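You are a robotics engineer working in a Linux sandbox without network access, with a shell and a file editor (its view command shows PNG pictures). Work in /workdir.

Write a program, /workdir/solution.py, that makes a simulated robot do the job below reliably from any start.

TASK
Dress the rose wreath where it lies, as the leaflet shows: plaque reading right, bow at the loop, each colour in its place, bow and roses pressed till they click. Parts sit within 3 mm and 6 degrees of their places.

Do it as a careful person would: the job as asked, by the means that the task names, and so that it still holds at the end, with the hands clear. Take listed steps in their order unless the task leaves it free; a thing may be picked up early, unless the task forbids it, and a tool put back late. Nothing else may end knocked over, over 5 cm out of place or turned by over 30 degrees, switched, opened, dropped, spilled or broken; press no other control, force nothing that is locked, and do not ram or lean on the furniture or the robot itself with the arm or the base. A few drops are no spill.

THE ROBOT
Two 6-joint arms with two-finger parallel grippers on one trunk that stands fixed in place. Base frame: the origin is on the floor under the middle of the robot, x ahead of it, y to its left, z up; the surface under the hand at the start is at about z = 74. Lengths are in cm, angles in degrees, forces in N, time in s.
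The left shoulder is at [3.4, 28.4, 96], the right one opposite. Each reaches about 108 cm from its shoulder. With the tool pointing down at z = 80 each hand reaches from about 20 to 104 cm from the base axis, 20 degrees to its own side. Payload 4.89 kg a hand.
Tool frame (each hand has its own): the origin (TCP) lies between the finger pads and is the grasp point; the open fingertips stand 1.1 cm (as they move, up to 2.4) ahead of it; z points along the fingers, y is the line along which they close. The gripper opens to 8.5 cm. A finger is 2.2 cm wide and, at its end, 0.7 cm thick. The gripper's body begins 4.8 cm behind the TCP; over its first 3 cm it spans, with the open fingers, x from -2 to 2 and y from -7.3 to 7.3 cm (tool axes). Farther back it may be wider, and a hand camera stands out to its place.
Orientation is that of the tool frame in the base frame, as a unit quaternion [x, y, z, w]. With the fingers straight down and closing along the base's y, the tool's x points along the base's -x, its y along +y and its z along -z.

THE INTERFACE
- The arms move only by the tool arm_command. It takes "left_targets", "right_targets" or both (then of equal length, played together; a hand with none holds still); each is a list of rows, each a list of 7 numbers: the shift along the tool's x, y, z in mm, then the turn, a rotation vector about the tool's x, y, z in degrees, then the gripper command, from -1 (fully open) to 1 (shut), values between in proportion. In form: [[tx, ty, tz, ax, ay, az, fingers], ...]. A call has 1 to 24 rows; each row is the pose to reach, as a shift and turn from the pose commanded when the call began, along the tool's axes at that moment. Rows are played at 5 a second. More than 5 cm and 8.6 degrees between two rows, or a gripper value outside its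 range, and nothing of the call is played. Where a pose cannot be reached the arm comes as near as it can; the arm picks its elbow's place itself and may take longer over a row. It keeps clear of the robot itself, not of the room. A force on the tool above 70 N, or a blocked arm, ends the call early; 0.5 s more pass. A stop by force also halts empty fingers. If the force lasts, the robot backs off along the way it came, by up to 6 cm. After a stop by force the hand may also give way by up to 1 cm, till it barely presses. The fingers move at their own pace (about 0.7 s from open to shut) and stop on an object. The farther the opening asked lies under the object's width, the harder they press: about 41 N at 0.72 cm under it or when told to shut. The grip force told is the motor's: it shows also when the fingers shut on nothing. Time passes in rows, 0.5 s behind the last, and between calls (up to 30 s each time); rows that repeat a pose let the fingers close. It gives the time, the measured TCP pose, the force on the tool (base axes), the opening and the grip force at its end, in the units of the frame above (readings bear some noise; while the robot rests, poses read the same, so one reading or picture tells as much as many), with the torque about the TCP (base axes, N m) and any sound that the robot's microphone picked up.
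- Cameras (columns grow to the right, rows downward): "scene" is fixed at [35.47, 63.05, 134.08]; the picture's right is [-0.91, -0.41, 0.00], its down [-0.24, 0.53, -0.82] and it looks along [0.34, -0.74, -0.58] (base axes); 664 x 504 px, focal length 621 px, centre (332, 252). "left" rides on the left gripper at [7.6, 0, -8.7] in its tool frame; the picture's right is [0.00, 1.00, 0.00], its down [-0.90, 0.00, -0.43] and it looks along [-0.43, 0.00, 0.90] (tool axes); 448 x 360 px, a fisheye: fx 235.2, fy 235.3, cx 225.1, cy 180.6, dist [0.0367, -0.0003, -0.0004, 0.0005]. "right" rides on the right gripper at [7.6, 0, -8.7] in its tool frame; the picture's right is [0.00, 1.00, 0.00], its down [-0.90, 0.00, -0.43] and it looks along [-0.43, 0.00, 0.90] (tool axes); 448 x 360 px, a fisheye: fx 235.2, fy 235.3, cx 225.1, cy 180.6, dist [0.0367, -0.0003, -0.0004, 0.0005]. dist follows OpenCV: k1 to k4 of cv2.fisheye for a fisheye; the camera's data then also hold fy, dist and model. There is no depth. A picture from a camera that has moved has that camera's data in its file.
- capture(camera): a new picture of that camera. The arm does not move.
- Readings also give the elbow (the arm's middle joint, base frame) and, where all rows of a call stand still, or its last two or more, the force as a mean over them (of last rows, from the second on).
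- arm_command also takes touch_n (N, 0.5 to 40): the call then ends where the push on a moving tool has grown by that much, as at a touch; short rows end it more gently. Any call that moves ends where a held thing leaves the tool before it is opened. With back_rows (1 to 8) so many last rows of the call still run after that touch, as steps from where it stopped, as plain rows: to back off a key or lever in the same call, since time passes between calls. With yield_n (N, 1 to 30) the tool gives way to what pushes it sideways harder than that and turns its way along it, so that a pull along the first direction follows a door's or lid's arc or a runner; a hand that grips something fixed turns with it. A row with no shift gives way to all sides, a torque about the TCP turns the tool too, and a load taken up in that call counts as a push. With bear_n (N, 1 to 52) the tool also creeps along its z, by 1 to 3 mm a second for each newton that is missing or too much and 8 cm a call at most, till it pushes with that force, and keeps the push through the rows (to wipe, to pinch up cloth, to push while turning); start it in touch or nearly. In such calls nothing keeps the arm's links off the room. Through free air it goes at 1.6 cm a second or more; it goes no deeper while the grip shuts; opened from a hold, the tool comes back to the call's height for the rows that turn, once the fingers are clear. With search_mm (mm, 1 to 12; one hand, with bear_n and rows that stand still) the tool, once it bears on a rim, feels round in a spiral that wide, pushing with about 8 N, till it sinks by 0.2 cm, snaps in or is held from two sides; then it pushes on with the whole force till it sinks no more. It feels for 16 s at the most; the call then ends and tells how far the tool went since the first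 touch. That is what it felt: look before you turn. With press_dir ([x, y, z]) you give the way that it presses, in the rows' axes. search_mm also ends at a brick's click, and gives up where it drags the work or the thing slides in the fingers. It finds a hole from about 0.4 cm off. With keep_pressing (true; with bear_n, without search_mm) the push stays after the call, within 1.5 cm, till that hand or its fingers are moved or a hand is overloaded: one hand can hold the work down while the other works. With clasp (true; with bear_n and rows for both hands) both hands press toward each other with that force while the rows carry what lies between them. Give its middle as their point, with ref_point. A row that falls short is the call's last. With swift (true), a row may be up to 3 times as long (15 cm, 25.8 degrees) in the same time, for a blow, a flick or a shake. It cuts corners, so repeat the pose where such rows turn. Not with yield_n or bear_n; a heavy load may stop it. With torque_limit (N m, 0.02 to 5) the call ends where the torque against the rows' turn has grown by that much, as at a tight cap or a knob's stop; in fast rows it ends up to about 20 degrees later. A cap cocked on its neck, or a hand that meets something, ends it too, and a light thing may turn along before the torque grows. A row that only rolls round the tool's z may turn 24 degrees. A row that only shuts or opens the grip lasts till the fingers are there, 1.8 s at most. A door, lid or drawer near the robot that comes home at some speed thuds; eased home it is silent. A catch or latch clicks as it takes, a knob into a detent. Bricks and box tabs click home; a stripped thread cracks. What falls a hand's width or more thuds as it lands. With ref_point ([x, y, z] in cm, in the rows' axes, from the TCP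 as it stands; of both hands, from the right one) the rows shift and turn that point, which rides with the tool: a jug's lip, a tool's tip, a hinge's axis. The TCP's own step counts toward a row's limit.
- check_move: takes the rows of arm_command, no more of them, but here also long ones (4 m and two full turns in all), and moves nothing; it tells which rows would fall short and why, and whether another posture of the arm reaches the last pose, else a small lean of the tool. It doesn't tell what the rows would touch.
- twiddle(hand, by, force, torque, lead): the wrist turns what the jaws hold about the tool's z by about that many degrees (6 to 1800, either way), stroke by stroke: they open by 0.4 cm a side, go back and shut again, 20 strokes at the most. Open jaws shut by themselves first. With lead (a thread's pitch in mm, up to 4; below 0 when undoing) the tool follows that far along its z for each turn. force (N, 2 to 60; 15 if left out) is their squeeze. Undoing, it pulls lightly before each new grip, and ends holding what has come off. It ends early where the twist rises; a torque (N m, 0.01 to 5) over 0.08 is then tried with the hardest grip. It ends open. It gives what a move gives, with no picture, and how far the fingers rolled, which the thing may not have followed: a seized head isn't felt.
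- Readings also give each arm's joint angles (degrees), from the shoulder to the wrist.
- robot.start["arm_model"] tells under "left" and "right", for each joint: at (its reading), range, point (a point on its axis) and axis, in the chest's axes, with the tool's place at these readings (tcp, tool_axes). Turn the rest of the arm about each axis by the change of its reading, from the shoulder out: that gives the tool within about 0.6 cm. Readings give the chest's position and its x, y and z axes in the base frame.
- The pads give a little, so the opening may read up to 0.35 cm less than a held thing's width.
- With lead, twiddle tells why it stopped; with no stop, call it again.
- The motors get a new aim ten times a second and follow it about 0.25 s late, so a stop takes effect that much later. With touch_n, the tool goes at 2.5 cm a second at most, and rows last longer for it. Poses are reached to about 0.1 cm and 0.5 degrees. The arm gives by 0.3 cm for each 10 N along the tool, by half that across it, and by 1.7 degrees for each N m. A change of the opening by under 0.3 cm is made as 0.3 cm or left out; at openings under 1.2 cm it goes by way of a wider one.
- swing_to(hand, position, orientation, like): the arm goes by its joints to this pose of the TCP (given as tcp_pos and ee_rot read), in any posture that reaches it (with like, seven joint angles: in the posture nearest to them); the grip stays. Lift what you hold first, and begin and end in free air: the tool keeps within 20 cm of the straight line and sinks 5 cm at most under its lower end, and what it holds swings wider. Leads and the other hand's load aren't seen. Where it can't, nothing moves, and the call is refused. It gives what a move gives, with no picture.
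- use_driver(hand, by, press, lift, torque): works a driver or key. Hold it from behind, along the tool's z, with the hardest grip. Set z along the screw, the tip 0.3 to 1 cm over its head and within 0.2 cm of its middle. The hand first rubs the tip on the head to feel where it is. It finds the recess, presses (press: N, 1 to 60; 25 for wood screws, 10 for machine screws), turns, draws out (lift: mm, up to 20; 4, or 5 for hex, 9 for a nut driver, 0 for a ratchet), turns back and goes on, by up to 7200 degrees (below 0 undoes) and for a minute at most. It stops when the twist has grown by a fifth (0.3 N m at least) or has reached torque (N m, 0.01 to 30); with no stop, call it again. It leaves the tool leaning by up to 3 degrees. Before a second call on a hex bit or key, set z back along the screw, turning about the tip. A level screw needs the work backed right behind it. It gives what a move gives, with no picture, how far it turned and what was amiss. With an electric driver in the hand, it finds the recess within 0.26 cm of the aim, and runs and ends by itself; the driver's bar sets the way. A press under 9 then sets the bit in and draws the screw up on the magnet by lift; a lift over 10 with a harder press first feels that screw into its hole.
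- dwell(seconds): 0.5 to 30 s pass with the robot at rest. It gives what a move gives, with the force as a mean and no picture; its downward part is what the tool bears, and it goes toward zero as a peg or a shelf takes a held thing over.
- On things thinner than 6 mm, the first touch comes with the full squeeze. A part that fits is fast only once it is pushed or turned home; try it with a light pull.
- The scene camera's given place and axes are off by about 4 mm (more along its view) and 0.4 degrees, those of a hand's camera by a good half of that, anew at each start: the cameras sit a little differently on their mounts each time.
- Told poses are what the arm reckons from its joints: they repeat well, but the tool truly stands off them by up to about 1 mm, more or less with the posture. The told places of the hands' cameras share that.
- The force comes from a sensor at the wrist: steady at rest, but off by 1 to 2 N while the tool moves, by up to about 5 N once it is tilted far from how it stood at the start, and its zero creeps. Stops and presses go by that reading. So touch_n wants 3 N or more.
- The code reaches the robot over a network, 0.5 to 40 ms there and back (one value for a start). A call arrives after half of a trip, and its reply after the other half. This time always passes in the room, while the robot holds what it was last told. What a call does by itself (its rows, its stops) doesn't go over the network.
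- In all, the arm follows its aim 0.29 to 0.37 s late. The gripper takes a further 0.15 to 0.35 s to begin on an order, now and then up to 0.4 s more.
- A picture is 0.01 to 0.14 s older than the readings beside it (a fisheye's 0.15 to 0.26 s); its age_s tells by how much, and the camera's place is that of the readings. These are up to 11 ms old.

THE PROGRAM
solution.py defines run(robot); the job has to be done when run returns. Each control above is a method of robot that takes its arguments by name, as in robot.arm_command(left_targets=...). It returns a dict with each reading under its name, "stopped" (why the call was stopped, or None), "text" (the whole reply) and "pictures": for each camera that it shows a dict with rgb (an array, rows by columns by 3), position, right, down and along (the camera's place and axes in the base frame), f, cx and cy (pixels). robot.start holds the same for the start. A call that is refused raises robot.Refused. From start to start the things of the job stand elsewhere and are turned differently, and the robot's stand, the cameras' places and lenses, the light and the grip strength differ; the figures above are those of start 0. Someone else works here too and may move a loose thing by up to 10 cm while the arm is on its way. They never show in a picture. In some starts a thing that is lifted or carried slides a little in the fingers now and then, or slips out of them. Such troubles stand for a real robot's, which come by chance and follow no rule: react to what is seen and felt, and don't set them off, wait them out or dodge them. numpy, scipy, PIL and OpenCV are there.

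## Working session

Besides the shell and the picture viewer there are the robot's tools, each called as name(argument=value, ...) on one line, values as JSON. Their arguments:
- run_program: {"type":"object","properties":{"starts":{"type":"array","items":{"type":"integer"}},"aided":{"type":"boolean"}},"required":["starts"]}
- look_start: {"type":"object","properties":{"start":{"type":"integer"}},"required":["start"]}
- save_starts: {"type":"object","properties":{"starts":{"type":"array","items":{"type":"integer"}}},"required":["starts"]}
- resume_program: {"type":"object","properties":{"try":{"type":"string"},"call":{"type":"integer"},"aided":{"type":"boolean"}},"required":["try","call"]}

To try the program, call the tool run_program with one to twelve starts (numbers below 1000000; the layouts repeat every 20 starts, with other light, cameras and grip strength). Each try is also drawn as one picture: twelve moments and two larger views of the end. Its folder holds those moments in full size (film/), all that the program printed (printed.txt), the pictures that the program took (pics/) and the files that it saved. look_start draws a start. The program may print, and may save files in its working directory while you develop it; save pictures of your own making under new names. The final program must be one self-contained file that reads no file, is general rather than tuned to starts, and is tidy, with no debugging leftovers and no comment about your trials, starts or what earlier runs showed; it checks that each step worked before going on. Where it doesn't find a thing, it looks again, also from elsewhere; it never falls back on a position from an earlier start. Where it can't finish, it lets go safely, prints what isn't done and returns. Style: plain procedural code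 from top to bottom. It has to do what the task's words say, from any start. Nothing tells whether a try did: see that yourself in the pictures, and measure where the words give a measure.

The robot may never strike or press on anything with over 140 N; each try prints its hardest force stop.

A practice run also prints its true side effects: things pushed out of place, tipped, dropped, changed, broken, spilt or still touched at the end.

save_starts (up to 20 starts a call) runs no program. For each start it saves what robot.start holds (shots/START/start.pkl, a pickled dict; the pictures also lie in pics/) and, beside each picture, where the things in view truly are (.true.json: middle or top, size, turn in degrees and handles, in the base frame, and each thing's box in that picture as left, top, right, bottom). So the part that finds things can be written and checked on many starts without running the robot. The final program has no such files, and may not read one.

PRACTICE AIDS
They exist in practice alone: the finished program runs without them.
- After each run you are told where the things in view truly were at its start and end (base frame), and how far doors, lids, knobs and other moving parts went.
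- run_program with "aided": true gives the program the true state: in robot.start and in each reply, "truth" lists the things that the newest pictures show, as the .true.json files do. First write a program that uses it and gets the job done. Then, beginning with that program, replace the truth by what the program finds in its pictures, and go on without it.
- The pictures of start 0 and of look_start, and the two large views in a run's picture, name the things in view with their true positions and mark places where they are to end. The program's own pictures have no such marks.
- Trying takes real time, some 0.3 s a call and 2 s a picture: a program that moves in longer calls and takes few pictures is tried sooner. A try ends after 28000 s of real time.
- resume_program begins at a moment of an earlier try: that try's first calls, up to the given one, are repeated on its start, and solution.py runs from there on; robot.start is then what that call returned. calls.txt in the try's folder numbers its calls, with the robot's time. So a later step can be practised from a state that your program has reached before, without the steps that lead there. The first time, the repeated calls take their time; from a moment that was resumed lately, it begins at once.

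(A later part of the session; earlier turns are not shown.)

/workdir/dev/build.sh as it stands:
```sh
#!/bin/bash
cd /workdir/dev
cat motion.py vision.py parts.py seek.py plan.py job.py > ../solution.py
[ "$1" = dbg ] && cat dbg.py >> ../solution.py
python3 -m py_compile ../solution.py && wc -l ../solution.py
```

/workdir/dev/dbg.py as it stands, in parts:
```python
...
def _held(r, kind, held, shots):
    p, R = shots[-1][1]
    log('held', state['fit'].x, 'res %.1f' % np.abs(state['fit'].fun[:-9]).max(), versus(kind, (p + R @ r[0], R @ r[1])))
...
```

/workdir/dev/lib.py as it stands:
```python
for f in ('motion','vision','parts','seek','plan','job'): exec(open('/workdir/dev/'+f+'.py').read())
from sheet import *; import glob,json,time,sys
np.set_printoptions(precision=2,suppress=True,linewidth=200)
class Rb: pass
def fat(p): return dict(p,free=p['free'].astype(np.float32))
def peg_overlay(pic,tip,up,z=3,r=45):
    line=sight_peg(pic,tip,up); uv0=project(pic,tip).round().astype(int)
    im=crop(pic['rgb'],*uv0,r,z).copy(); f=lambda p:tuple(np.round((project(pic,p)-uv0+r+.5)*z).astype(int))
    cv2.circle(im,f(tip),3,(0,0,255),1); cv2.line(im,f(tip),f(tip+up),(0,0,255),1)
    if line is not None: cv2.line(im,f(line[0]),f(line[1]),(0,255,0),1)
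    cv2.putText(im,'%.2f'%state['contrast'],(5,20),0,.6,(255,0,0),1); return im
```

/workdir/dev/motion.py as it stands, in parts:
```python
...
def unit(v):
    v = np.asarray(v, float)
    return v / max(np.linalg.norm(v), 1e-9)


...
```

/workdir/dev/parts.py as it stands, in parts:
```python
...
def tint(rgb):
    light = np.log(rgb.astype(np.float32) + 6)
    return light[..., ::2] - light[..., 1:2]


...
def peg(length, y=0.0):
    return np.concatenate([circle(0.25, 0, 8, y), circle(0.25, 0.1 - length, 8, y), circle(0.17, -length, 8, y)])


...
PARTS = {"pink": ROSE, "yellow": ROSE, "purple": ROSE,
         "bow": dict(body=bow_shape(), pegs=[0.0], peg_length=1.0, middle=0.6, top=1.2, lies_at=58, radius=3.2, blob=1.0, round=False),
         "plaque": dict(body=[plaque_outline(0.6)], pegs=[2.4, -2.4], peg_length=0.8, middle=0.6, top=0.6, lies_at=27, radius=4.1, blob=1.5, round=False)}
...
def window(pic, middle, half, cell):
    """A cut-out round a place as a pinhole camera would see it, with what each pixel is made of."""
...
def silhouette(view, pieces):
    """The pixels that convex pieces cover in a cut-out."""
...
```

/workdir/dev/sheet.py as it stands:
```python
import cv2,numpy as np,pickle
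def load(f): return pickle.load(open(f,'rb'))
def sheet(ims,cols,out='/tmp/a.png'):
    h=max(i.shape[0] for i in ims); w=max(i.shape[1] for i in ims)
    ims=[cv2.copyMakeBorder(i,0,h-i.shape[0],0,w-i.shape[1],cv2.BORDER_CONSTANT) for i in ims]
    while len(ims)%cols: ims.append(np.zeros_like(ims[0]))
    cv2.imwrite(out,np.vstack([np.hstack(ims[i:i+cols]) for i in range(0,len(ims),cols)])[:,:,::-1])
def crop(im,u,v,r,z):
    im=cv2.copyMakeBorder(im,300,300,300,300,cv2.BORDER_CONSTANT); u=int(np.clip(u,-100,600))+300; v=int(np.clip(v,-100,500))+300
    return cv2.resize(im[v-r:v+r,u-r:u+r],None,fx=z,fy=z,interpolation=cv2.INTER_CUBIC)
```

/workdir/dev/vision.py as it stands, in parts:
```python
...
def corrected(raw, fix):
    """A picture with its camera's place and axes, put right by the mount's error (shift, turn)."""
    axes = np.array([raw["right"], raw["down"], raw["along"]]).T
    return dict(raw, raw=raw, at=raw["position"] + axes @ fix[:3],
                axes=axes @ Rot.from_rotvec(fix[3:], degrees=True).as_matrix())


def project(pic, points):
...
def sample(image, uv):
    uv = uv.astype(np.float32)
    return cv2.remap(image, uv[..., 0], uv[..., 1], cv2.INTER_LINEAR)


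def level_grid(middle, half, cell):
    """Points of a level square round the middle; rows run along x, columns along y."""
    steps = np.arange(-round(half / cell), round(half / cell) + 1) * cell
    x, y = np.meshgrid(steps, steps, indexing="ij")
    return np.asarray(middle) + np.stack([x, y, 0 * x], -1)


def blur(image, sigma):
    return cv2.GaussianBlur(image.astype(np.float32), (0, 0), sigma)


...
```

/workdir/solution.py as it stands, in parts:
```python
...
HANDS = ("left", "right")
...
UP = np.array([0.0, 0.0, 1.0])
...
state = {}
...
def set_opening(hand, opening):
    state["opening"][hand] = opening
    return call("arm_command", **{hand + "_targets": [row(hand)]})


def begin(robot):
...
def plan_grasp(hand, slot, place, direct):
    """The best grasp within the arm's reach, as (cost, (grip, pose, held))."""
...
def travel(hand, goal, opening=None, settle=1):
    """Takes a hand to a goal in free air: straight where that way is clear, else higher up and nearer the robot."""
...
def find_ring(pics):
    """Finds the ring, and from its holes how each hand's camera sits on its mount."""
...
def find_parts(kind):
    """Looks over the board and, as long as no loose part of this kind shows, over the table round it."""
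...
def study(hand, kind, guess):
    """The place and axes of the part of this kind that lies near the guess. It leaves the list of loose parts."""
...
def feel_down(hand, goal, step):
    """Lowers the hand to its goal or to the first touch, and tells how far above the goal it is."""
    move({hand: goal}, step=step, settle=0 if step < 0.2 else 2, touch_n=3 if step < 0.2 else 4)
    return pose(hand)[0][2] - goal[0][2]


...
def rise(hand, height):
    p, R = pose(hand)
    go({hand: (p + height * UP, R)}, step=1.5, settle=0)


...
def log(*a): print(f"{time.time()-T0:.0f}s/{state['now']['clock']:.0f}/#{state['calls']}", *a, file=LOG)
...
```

View /workdir/runs/009_start0/film.png

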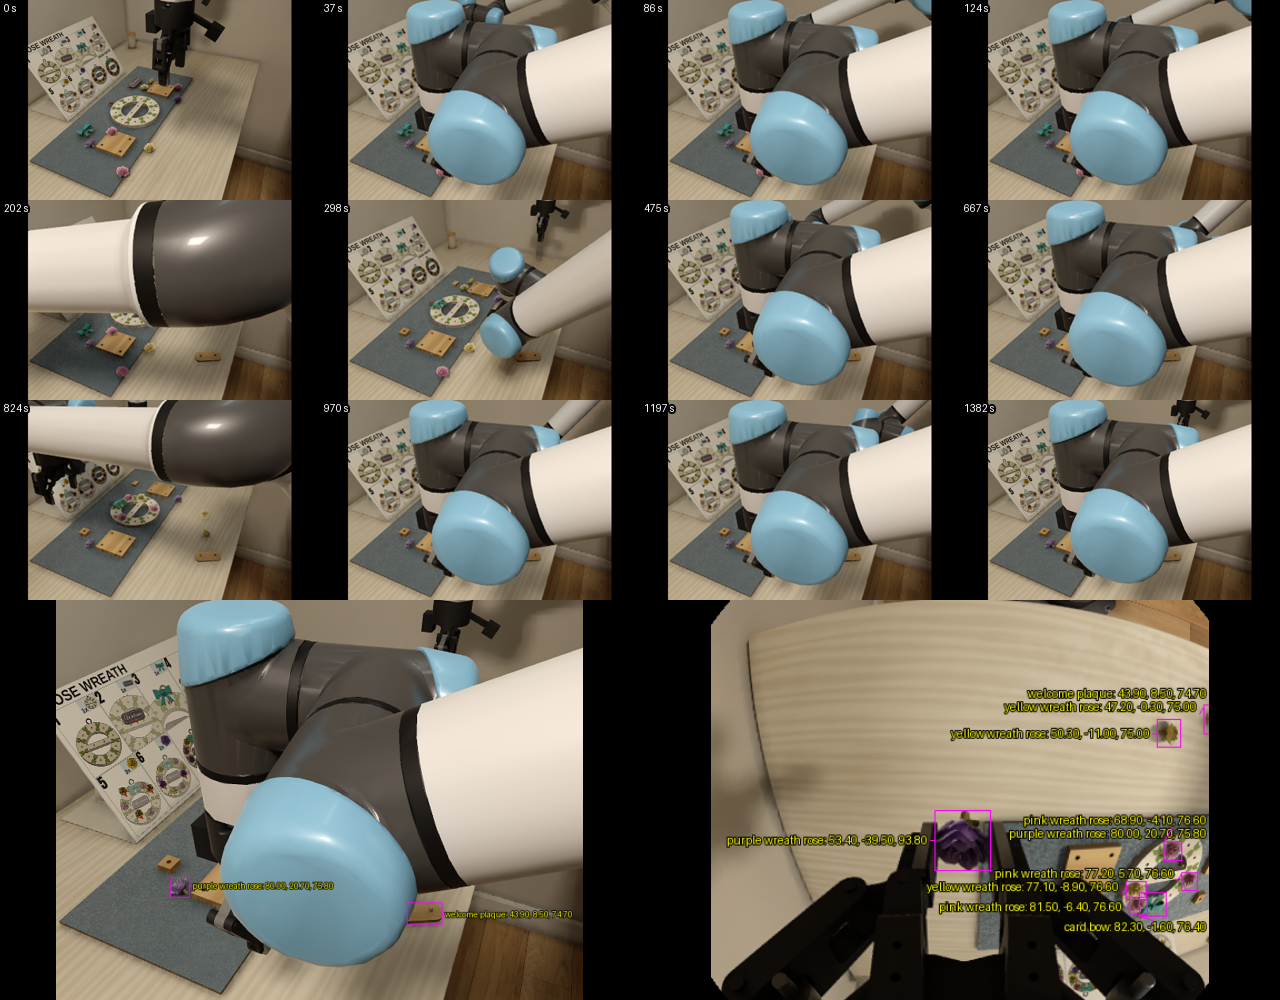

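```bash
cd /workdir/dev; ls ../runs/009_start0/pics | grep png | tr '\n' ' ' | cut -c1-100; cat > t16.py <<'E'
exec(open('lib.py').read())
ims=[]
for f in ('0309','0332','0353','0472','0495','0518','0543'):
    x=load(f'../runs/009_start0/{f}_part.pkl'); kind=x['kind']; p,R=x['place']
    for pic in x['pics']:
        v=window(fat(pic),p+R[:,2]*.5,3,0.025); im=v['rgb'].copy()
        cs,_=cv2.findContours(silhouette(v,[p+q@R.T for q in PARTS[kind]['body']+[peg(1)]]),cv2.RETR_EXTERNAL,cv2.CHAIN_APPROX_NONE); cv2.drawContours(im,cs,-1,(0,255,0),1)
        cv2.putText(im,f,(5,20),0,.6,(255,0,0),1); ims.append(im)
sheet(ims,6)
E
python3 t16.py
```

```text
000_left.png 000_right.png 000_scene.png 004_left.png 006_left.png 009_left.png 013_right.png 015_ri
```

View /tmp/a.png

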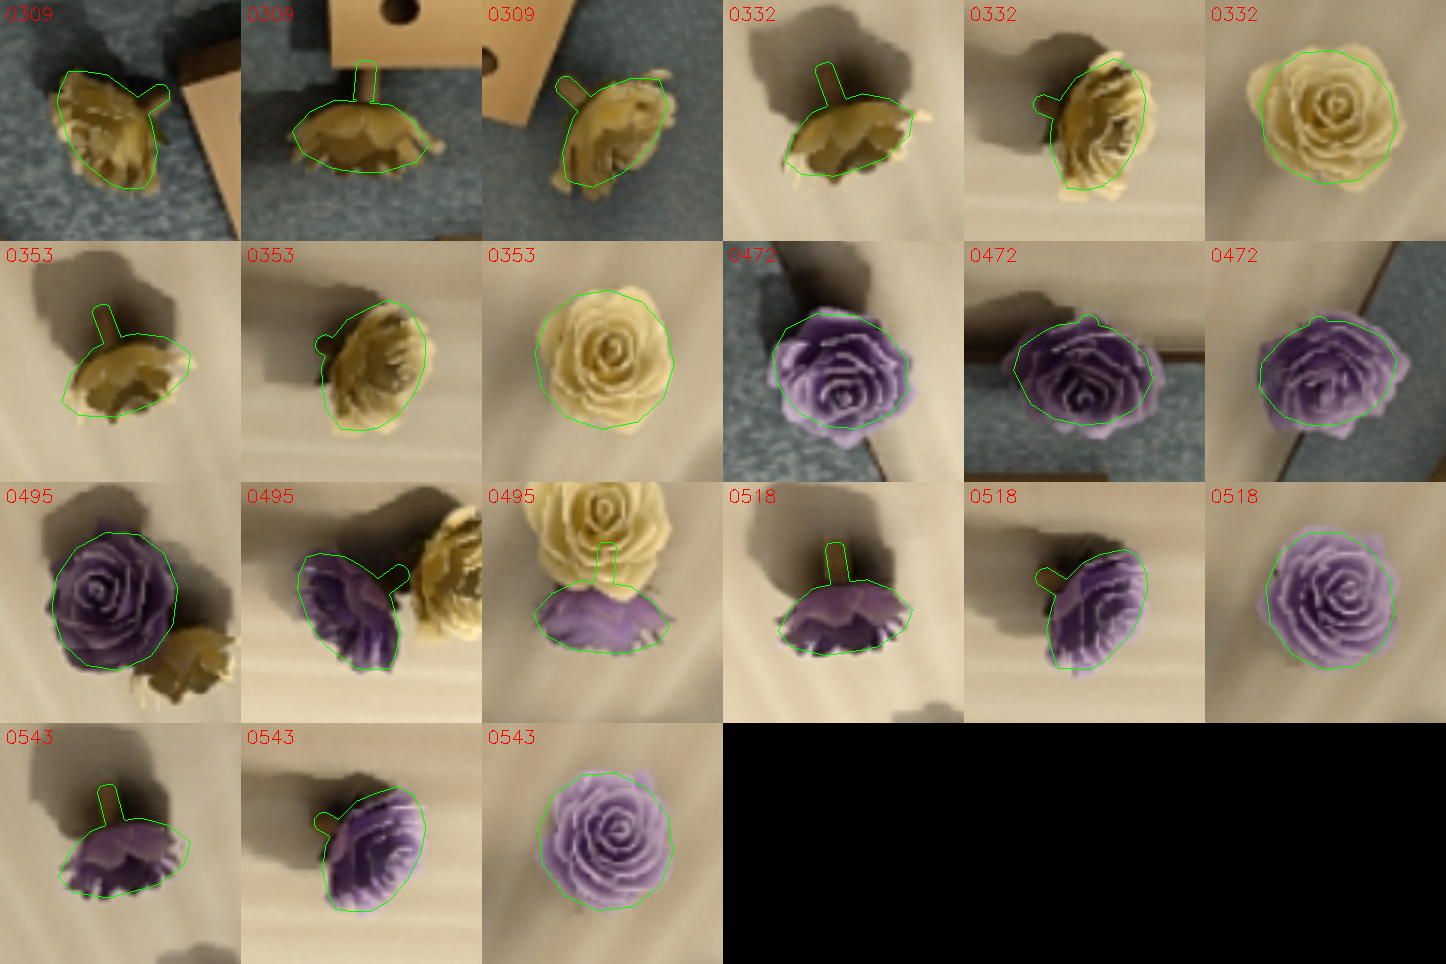

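```bash
cd /workdir/dev; grep -B3 -A3 crack ../runs/009_start1/log.txt | cut -c1-160; grep took ../runs/009_start1/log.txt | cut -d' ' -f3,4,6 | tr '\n' '|'; cat > t17.py <<'E'
exec(open('lib.py').read())
ims=[]; P=np.array([43.9,8.5,74.6])
cast=load('../runs/009_start0/0332_part.pkl')['pics'][0]['cast']; castl=load('../runs/009_start0/0286_part.pkl')['pics'][0]['cast']
for f in sorted(glob.glob('../runs/009_start0/pics/*.json'))[50:]:
    if 'true' in f or 'scene' in f: continue
    j=json.load(open(f)); rgb=cv2.imread(f[:-4]+'png')[:,:,::-1].copy()
    pic=corrected(dict({k:np.array(v) if isinstance(v,list) else v for k,v in j.items()},rgb=rgb),np.zeros(6))
    uv=project(pic,P); d=np.linalg.norm(pic['at']-P)
    if d<34 and 40<uv[0]<400 and 30<uv[1]<200 and len(ims)<24:
        pic.update(cast=cast if 'right' in f else castl,free=np.ones(rgb.shape[:2],np.float32)); v=window(pic,P,6,0.06)
        ims+= [v['rgb'],np.uint8(255*np.dstack([v['wood'],v['yellow'],v['white']]))]
        t=tint(blur(v['rgb'],1))-pic['cast']; print(f[-14:],d.round(),t[95:105,95:105].mean((0,1)),t[10:20,10:20].mean((0,1)))
sheet(ims,6)
E
python3 t17.py
```

```text
2010s/1375/#654 took 3.08 10.0 cmd 2.75
2035s/1395/#663 fit_held TROUBLE the views of the held part disagree
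2035s/1395/#663 dress TROUBLE the views of the held part disagree
2041s/1400/#664 heard crack
3.56 17.1 3.15|1.27 20.3 0.85|3.32 7.5 3.05|3.24 4.6 3.05|3.24 4.8 3.05|3.24 4.8 3.05|3.24 4.9 3.05|3.24 5.1 3.05|3.24 5.0 3.05|3.24 5.7 3.05|3.24 4.4 3.05|3.24 14.2 2.75|3.24 4.9 3.05|3.32 5.9 3.05|3.32 6.1 3.05|3.32 6.3 3.05|3.32 6.1 3.05|3.32 6.7 3.05|3.32 6.3 3.05|3.27 5.7 3.05|3.27 6.0 3.05|3.24 5.8 3.05|3.08 10.6 2.75|3.08 10.0 2.75|3.08 10.0 2.75|Traceback (most recent call last):
  File "/workdir/dev/t17.py", line 13, in <module>
    sheet(ims,6)
    ~~~~~^^^^^^^
  File "/workdir/dev/sheet.py", line 4, in sheet
    h=max(i.shape[0] for i in ims); w=max(i.shape[1] for i in ims)
ValueError: max() iterable argument is empty
```

View /tmp/a.png

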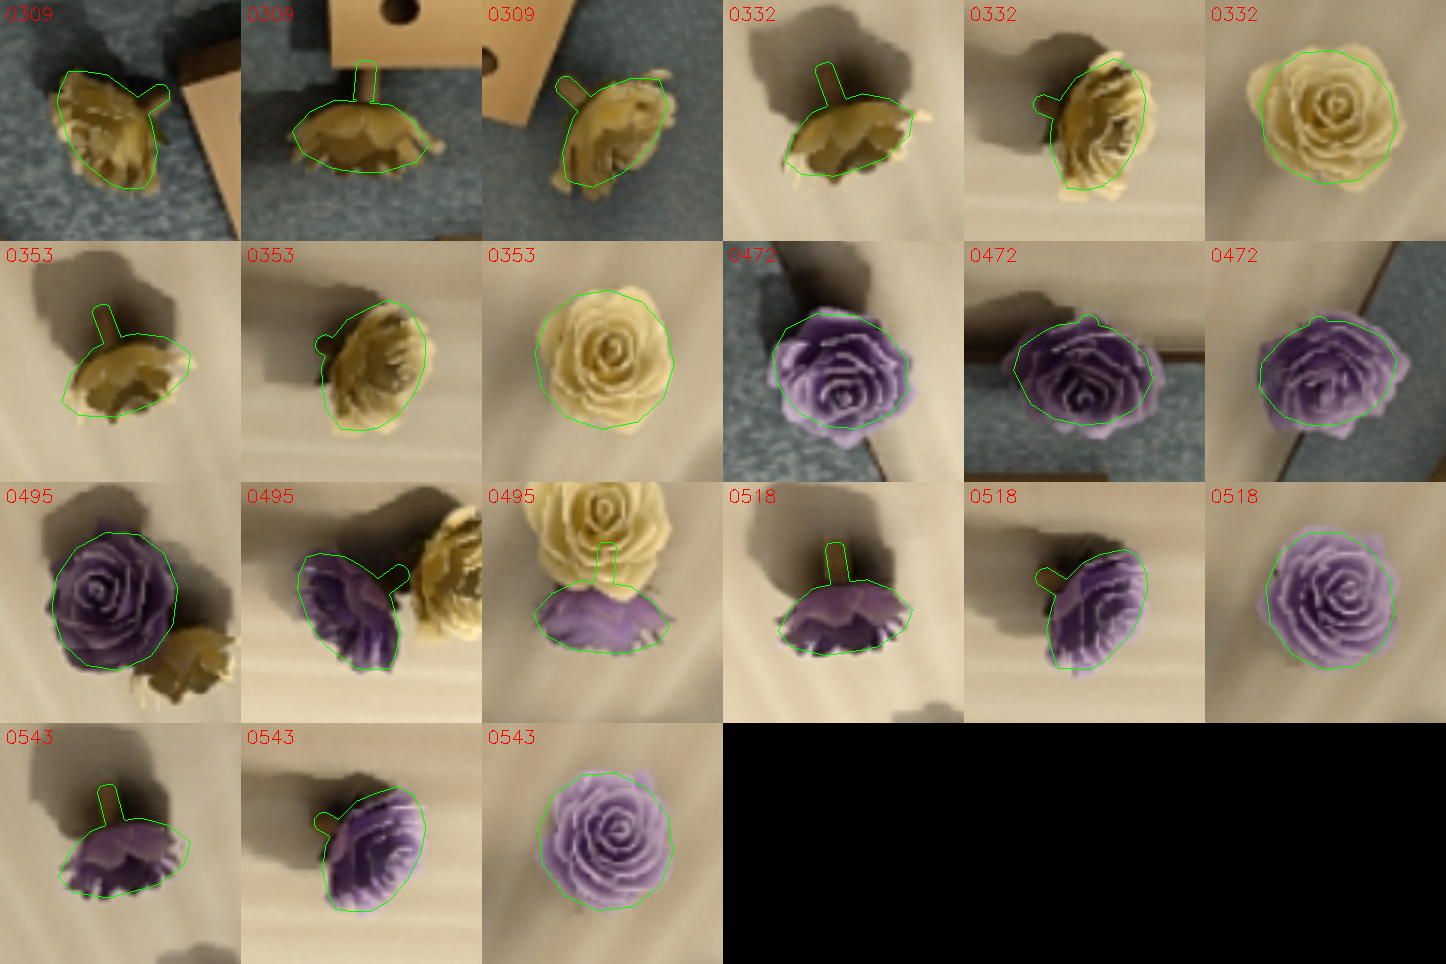

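```bash
cd /workdir/dev; cat ../runs/009_start0/pics/114_right.json | tr -d ' \n' | cut -c1-500; echo; sed -i 's/d<34 and 40<uv\[0\]<400 and 30<uv\[1\]<200 and len(ims)<24/d<45 and 20<uv[0]<428 and 10<uv[1]<240 and len(ims)<24/' t17.py; python3 t17.py
```

```text
{"position":[72.13,8.86,89.02],"right":[0.9413,0.3375,0.0037],"down":[0.2557,-0.7201,0.645],"along":[0.2203,-0.6061,-0.7642],"f":235.2,"cx":225.1,"cy":180.6,"fy":235.3,"dist":[0.0367,-0.0003,-0.0004,0.0005],"model":"fisheye","age_s":0.245}

203_right.json 26.0 [ 0.26 -0.42] [-0.01  0.11]
205_right.json 26.0 [ 0.24 -0.39] [-0.01  0.11]
207_right.json 26.0 [ 0.24 -0.37] [-0.01  0.11]
/255_left.json 36.0 [ 0.2  -0.31] [0.04 0.01]
269_right.json 26.0 [ 0.25 -0.41] [-0.01  0.11]
271_right.json 26.0 [ 0.24 -0.38] [-0.01  0.11]
273_right.json 26.0 [ 0.23 -0.36] [-0.01  0.11]
/325_left.json 26.0 [ 0.21 -0.35] [-0.02  0.1 ]
338_right.json 26.0 [ 0.26 -0.41] [-0.01  0.11]
```

View /tmp/a.png

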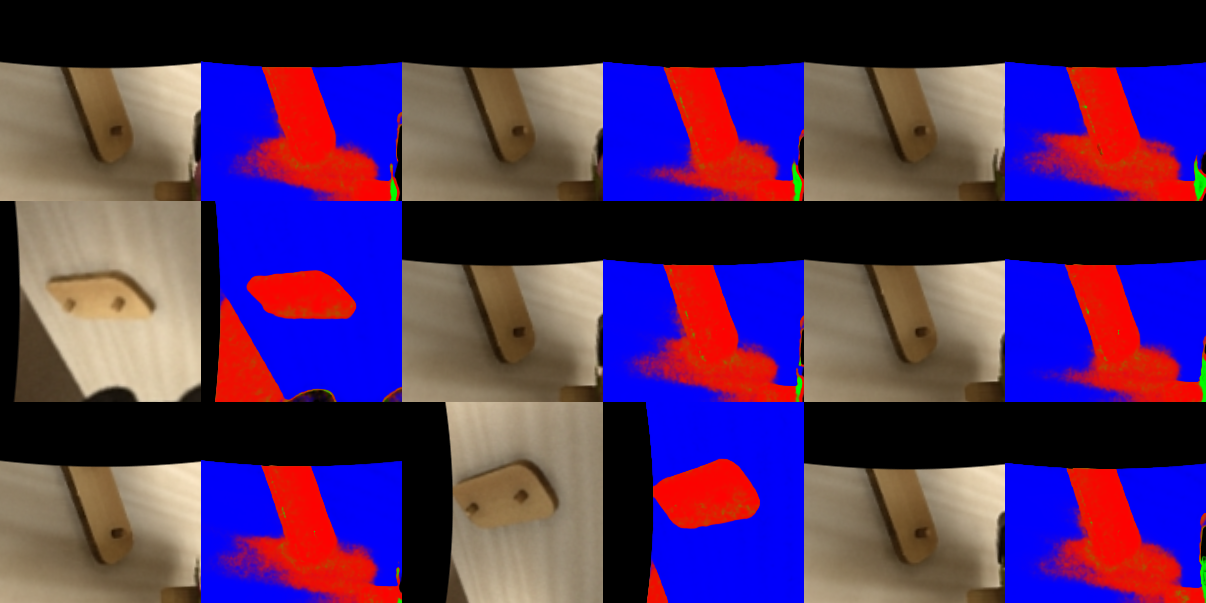

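```bash
cd /workdir/dev; cat > t18.py <<'E'
exec(open('lib.py').read())
ims=[]
for f in ['009_start1/0139','009_start1/0453','009_start0/0322','009_start0/0485','009_start13/0198','009_start13/0041','009_start13/0076']:
    x=load(f'../runs/{f}_held.pkl'); kind,held=x['kind'],x['held']
    for pic,(p,R) in x['shots'][::2]:
        tip=p+R@(held[0]+held[1]@[0,PARTS[kind]['pegs'][0],-PARTS[kind]['peg_length']]); up=R@held[1][:,2]
        ray = unit(tip - pic["at"]); across = unit(np.cross(up, ray)); plane = np.array([np.cross(ray, across), across, ray])
        flat = level_grid([0, 0, 0], 2.4, .03); rgb = sample(blur(pic["rgb"], 0.5), project(pic, tip + flat @ plane))
        t=tint(rgb); d=t-np.median(t[:40].reshape(-1,2),0)
        g=lambda a:np.uint8(np.dstack([np.clip(a*600+60,0,255)]*3))
        ims+=[np.uint8(rgb),g(d[...,0]*1.6),g(-d[...,1]),g(np.minimum(d[...,0]*1.6,np.minimum(-d[...,1],4*d[...,0]+d[...,1]+.1)))]
sheet(ims,8)
E
python3 t18.py
```

```text
(no output)
```

View /tmp/a.png

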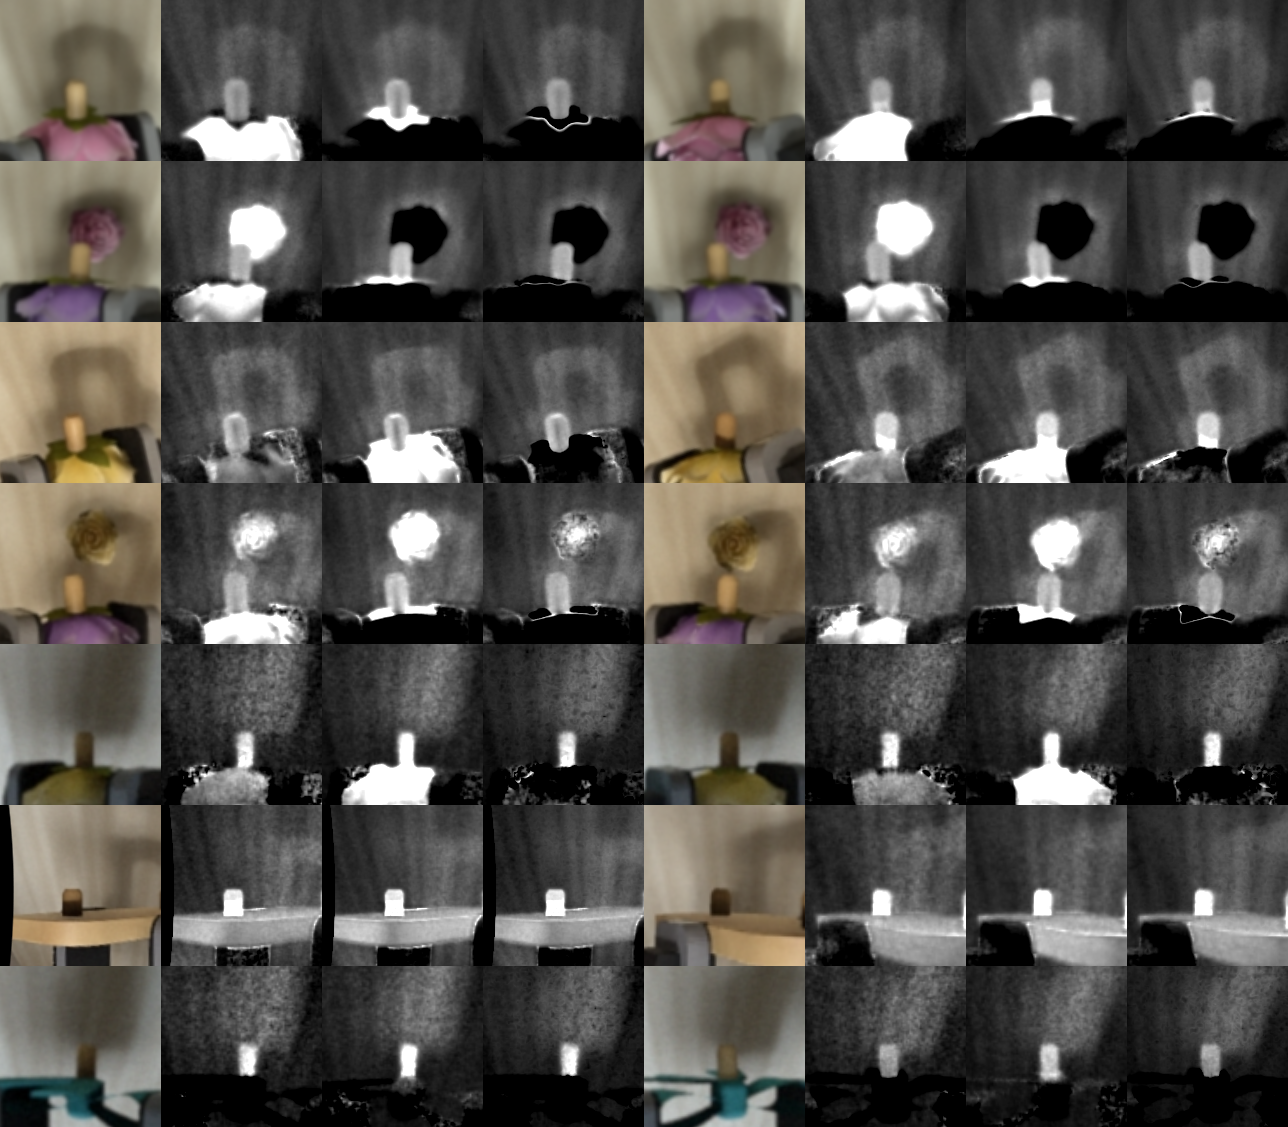

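```bash
cd /workdir/dev
cat > e7.py <<'E'
def run(robot):
    begin(robot)
    find_ring([corrected(pic, np.zeros(6)) for pic in robot.start["pictures"].values()])
    for h in HANDS: state['ring'][h][2] = 76.2
    find_parts('pink')
    roses = [(k, p) for k, p in state['loose'] if PARTS[k]['round']]
    roses.sort(key=lambda r: r[1][2])
    for n, (kind, guess) in enumerate(roses[:6]):
        hand = 'left' if guess[1] > state['ring']['left'][1] else 'right'
        try:
            place = study(hand, kind, guess)
            cost, plan = plan_grasp(hand, 4 if hand == 'left' else 3, place, True)
            grip, goal, held = plan; p, R = goal
            travel(hand, (p + 4.5 * UP, R), grip["gape"], settle=3)
            feel_down(hand, goal, 0.3)
            state['heard'] = ''; out = []
            def st(w):
                r = set_opening(hand, w); return f"{w:.1f}:{r[hand+'_opening']:.2f}/{r[hand+'_grip_force']:.0f}/{r[hand+'_wrist_force'][2]:.0f}"
            for w in (3.9, 3.6, 3.3, 3.0): out.append(st(w))
            for w in np.arange(2.85, 2.1, -.15):
                if 'crack' in state['heard']: break
                st(w + .3); out.append(st(w))
            log('SWEEP', ' '.join(out), state['heard'])
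            set_opening(hand, 4.5); rise(hand, 5)
        except Trouble as e: log('T', e)
E
./build.sh dbg; cat e7.py >> ../solution.py
```

```text
1269 ../solution.py
```

run_program(starts=[0,5,7], aided=true)

```text
start 0: the program ran to its end; ended at 277 s after 161 calls; force stops 0; side effects: wreath rose1 broken; wreath rose2 broken; wreath rose4 broken; wreath rose5 broken; wreath rose6 broken; picture: runs/010_start0/film.png
truly, at the start (base frame, cm): welcome plaque middle [85.9, -19.5, 75.8], turned -90.0 degrees; pink wreath rose middle [66.4, -23.3, 76.2], turned -170.0 degrees; yellow wreath rose middle [61.8, 14.0, 75.4], turned 144.0 degrees; purple wreath rose middle [80.0, 20.7, 75.8], turned 163.0 degrees; pink wreath rose middle [76.4, 13.5, 76.5], turned -90.0 degrees; yellow wreath rose middle [79.6, -23.2, 75.8], turned -63.0 degrees; purple wreath rose middle [63.4, -15.7, 75.4], turned 130.0 degrees; pink wreath rose middle [64.3, 26.3, 76.2], turned 50.0 degrees; yellow wreath rose middle [79.7, -16.6, 76.2], turned 127.0 degrees; card bow middle [84.9, 16.5, 76.2], turned -90.0 degrees; wreath ring middle [77.3, -1.5, 75.5], turned -90.0 degrees; wreath project board middle [78.9, -1.5, 75.0], turned -90.0 degrees
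truly, at the end (base frame, cm): pink wreath rose middle [66.4, -23.3, 76.2], turned -170.0 degrees; yellow wreath rose middle [61.8, 14.0, 75.4], turned 143.0 degrees; purple wreath rose middle [80.0, 20.6, 75.8], turned 163.0 degrees; pink wreath rose middle [76.4, 13.5, 76.5], turned -90.0 degrees; purple wreath rose middle [63.4, -15.8, 75.4], turned 131.0 degrees; pink wreath rose middle [64.3, 26.3, 76.2], turned 50.0 degrees; card bow middle [84.9, 16.5, 76.2], turned -90.0 degrees; wreath project board middle [78.9, -1.5, 75.0], turned -90.0 degrees; wreath ring middle [77.3, -1.5, 75.5], turned -90.0 degrees; wreath leaflet middle [106.1, -7.2, 87.3], turned -89.0 degrees; floral paper pad middle [106.9, 52.0, 75.3], turned -97.0 degrees; script paper pad middle [107.4, 52.5, 74.4], turned -86.0 degrees

start 5: the program crashed; ended at 221 s after 126 calls; force stops 0; side effects: wreath rose1 broken; wreath rose7 broken; picture: runs/010_start5/film.png
truly, at the start (base frame, cm): welcome plaque middle [83.8, -14.8, 75.5], turned 124.0 degrees; pink wreath rose middle [64.4, -17.5, 76.5], turned -90.0 degrees; yellow wreath rose middle [57.8, 11.1, 75.4], turned 28.0 degrees; purple wreath rose middle [71.4, 24.5, 76.5], turned -90.0 degrees; pink wreath rose middle [71.4, 18.5, 76.5], turned -90.0 degrees; yellow wreath rose middle [71.4, -17.5, 76.5], turned -90.0 degrees; purple wreath rose middle [56.1, -15.7, 75.4], turned -32.0 degrees; pink wreath rose middle [59.6, 25.9, 76.2], turned 35.0 degrees; yellow wreath rose middle [74.6, -11.4, 75.8], turned -94.0 degrees; card bow middle [84.2, 19.3, 76.4], turned -103.0 degrees; wreath ring middle [72.3, 3.5, 75.5], turned -90.0 degrees; wreath project board middle [73.9, 3.5, 75.0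], turned -90.0 degrees
truly, at the end (base frame, cm): welcome plaque middle [83.8, -14.8, 75.5], turned 124.0 degrees; pink wreath rose middle [64.4, -17.5, 76.5], turned -90.0 degrees; yellow wreath rose middle [57.8, 11.2, 75.4], turned 28.0 degrees; purple wreath rose middle [71.4, 24.5, 76.5], turned -90.0 degrees; pink wreath rose middle [71.4, 18.5, 76.5], turned -90.0 degrees; yellow wreath rose middle [71.4, -17.5, 76.5], turned -90.0 degrees; purple wreath rose middle [56.1, -15.8, 75.4], turned -32.0 degrees; pink wreath rose middle [59.6, 25.9, 76.2], turned 35.0 degrees; yellow wreath rose middle [74.6, -11.4, 75.8], turned -94.0 degrees; card bow middle [84.2, 19.3, 76.4], turned -103.0 degrees; wreath ring middle [72.3, 3.5, 75.5], turned -90.0 degrees; wreath project board middle [73.9, 3.5, 75.0], turned -90.0 degrees; wreath leaflet middle [101.4, 9.7, 87.3], turned -88.0 degrees
Traceback (most recent call last):
  File "solution.py", line 1282, in run
    grip, goal, held = plan; p, R = goal
    ^^^^^^^^^^^^^^^^
TypeError: cannot unpack non-iterable NoneType object

start 7: the program ran to its end; ended at 276 s after 163 calls; force stops 0; side effects: wreath rose1 broken; wreath rose2 broken; wreath rose5 broken; wreath rose6 broken; picture: runs/010_start7/film.png
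truly, at the start (base frame, cm): welcome plaque middle [82.6, -4.3, 75.5], turned -101.0 degrees; pink wreath rose middle [56.5, -16.2, 76.2], turned 149.0 degrees; yellow wreath rose middle [52.4, 23.3, 75.4], turned 120.0 degrees; purple wreath rose middle [66.4, 29.5, 76.5], turned -90.0 degrees; pink wreath rose middle [66.4, 23.5, 76.5], turned -90.0 degrees; yellow wreath rose middle [66.4, -12.5, 76.5], turned -90.0 degrees; purple wreath rose middle [54.3, -6.9, 76.2], turned -116.0 degrees; pink wreath rose middle [58.6, 36.5, 76.2], turned -131.0 degrees; yellow wreath rose middle [73.0, -6.9, 76.2], turned 103.0 degrees; card bow middle [79.0, 25.8, 76.4], turned -56.0 degrees; wreath ring middle [67.3, 8.5, 75.5], turned -90.0 degrees; wreath project board middle [68.9, 8.5, 75.0], turned -90.0 degrees
truly, at the end (base frame, cm): welcome plaque middle [82.6, -4.3, 75.5], turned -101.0 degrees; pink wreath rose middle [56.6, -16.2, 76.2], turned 150.0 degrees; yellow wreath rose middle [52.4, 23.3, 75.4], turned 121.0 degrees; purple wreath rose middle [66.4, 29.5, 76.5], turned -90.0 degrees; pink wreath rose middle [66.4, 23.5, 76.5], turned -90.0 degrees; yellow wreath rose middle [66.4, -12.5, 76.5], turned -90.0 degrees; purple wreath rose middle [54.3, -7.0, 76.2], turned -116.0 degrees; pink wreath rose middle [58.5, 36.6, 76.2], turned -131.0 degrees; yellow wreath rose middle [73.0, -6.9, 76.2], turned 103.0 degrees; card bow middle [79.0, 25.8, 76.4], turned -56.0 degrees; wreath ring middle [67.3, 8.5, 75.5], turned -90.0 degrees; wreath project board middle [68.9, 8.5, 75.0], turned -90.0 degrees; wreath leaflet middle [96.4, 8.5, 87.3], turned -90.0 degrees
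```

```bash
cd /workdir/runs; grep -hE 'SWEEP|plan|STOP|T ' 010_*/log.txt | cut -d' ' -f2- | cut -c1-220
```

```text
plan 4 direct c0.0 w3.4 lean 0+0 bite 0.60 shift 0.0
SWEEP 3.9:3.92/0/0 3.6:3.64/0/0 3.3:3.31/0/1 3.0:3.28/6/1 2.9:3.24/14/1 2.7:3.24/22/1 2.6:3.11/24/1 2.4:3.08/23/1 2.3:2.92/23/1 crack
plan 3 direct c0.0 w3.4 lean 0+0 bite 0.60 shift 0.0
SWEEP 3.9:3.92/0/1 3.6:3.64/0/1 3.3:3.37/1/1 3.0:3.31/10/1 2.9:3.11/6/2 2.7:3.08/14/4 2.6:3.08/21/4 2.4:3.04/22/4 2.3:3.01/30/4 
plan 4 direct c0.0 w3.4 lean 0+0 bite 0.60 shift 0.0
SWEEP 3.9:3.92/0/0 3.6:3.60/0/0 3.3:3.31/1/0 3.0:3.28/10/0 2.9:3.28/14/0 2.7:3.28/21/0 2.6:3.11/22/0 2.4:3.04/23/3 crack
plan 3 direct c0.0 w3.4 lean 0+0 bite 0.60 shift 0.0
SWEEP 3.9:3.92/0/1 3.6:3.64/0/1 3.3:3.31/0/1 3.0:3.28/6/2 2.9:3.24/13/1 2.7:3.20/20/1 2.6:3.08/19/1 2.4:2.95/20/1 crack
plan 3 direct c1.5 w3.4 lean 24+30 bite 0.45 shift 0.0
SWEEP 3.9:3.92/0/2 3.6:3.60/0/1 3.3:3.31/0/2 3.0:3.20/8/2 2.9:3.20/14/2 2.7:3.11/18/2 2.6:3.08/20/4 2.4:2.92/20/5 crack
plan 4 direct c1.4 w3.4 lean 26+30 bite 0.60 shift 0.0
SWEEP 3.9:3.92/0/0 3.6:3.64/0/0 3.3:3.31/0/0 3.0:3.24/6/0 2.9:3.20/13/0 2.7:3.17/20/1 2.6:3.11/21/3 2.4:2.92/25/4 crack
plan 4 direct c0.0 w3.4 lean 0+0 bite 0.60 shift 0.0
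SWEEP 3.9:3.92/0/1 3.6:3.64/0/1 3.3:3.36/1/1 3.0:3.32/8/1 2.9:3.32/11/1 2.7:3.28/16/1 2.6:3.28/18/3 2.4:3.20/27/1 2.3:3.20/28/4 
plan 3 direct c0.0 w3.4 lean 0+0 bite 0.60 shift 0.0
SWEEP 3.9:3.92/0/0 3.6:3.64/0/-0 3.3:3.36/0/0 3.0:3.32/8/1 2.9:3.32/11/0 2.7:3.32/16/0 2.6:3.28/18/3 2.4:3.16/25/1 2.3:3.08/27/3 
plan 4 direct c0.0 w3.4 lean 0+0 bite 0.60 shift 0.0
SWEEP 3.9:3.88/0/-0 3.6:3.60/0/-0 3.3:3.36/1/-0 3.0:3.32/8/-0 2.9:3.32/11/0 2.7:3.28/16/-0 2.6:3.28/18/-0 2.4:3.12/18/-0 2.3:3.04/26/-0 crack
plan 3 direct c1.1 w3.4 lean 25+25 bite 0.60 shift 0.0
SWEEP 3.9:3.88/0/1 3.6:3.60/0/1 3.3:3.28/0/1 3.0:3.24/6/2 2.9:3.24/10/2 2.7:3.20/15/1 2.6:3.12/18/4 2.4:3.08/18/4 2.3:2.92/18/4 crack
plan 3 True NONE
plan 3 direct c0.0 w3.4 lean 0+0 bite 0.60 shift 0.0
SWEEP 3.9:3.93/0/-0 3.6:3.60/0/0 3.3:3.28/0/0 3.0:3.25/6/1 2.9:3.20/12/0 2.7:3.20/18/0 2.6:3.16/22/0 2.4:3.13/24/0 2.3:2.96/26/2 
plan 4 direct c0.2 w3.4 lean 9+10 bite 0.60 shift 0.0
SWEEP 3.9:3.93/0/0 3.6:3.64/0/0 3.3:3.37/0/0 3.0:3.32/8/0 2.9:3.28/15/0 2.7:3.28/19/0 2.6:3.16/21/0 2.4:3.04/23/1 crack
plan 4 direct c0.0 w3.4 lean 0+0 bite 0.60 shift 0.0
SWEEP 3.9:3.88/0/1 3.6:3.60/0/1 3.3:3.32/0/1 3.0:3.28/7/2 2.9:3.25/11/1 2.7:3.25/18/1 2.6:3.16/21/1 2.4:3.04/24/1 2.3:3.04/24/1 crack
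plan 4 direct c0.3 w3.4 lean 0+0 bite 0.60 shift 0.0
SWEEP 3.9:3.88/0/1 3.6:3.55/0/1 3.3:3.37/2/1 3.0:3.32/9/1 2.9:3.32/15/1 2.7:3.28/23/1 2.6:3.28/24/1 2.4:3.16/24/1 2.3:3.08/26/1 
plan 4 direct c0.0 w3.4 lean 0+0 bite 0.60 shift 0.0
SWEEP 3.9:3.93/0/1 3.6:3.60/0/1 3.3:3.32/0/1 3.0:3.25/6/2 2.9:3.20/10/1 2.7:3.20/18/1 2.6:3.13/22/1 2.4:3.08/23/1 2.3:2.92/26/4 crack
plan 3 direct c0.0 w3.4 lean 0+0 bite 0.60 shift 0.0
SWEEP 3.9:3.88/0/0 3.6:3.55/0/0 3.3:3.37/2/0 3.0:3.32/8/0 2.9:3.28/16/0 2.7:3.20/21/0 2.6:3.16/22/0 2.4:3.04/24/1 crack
```

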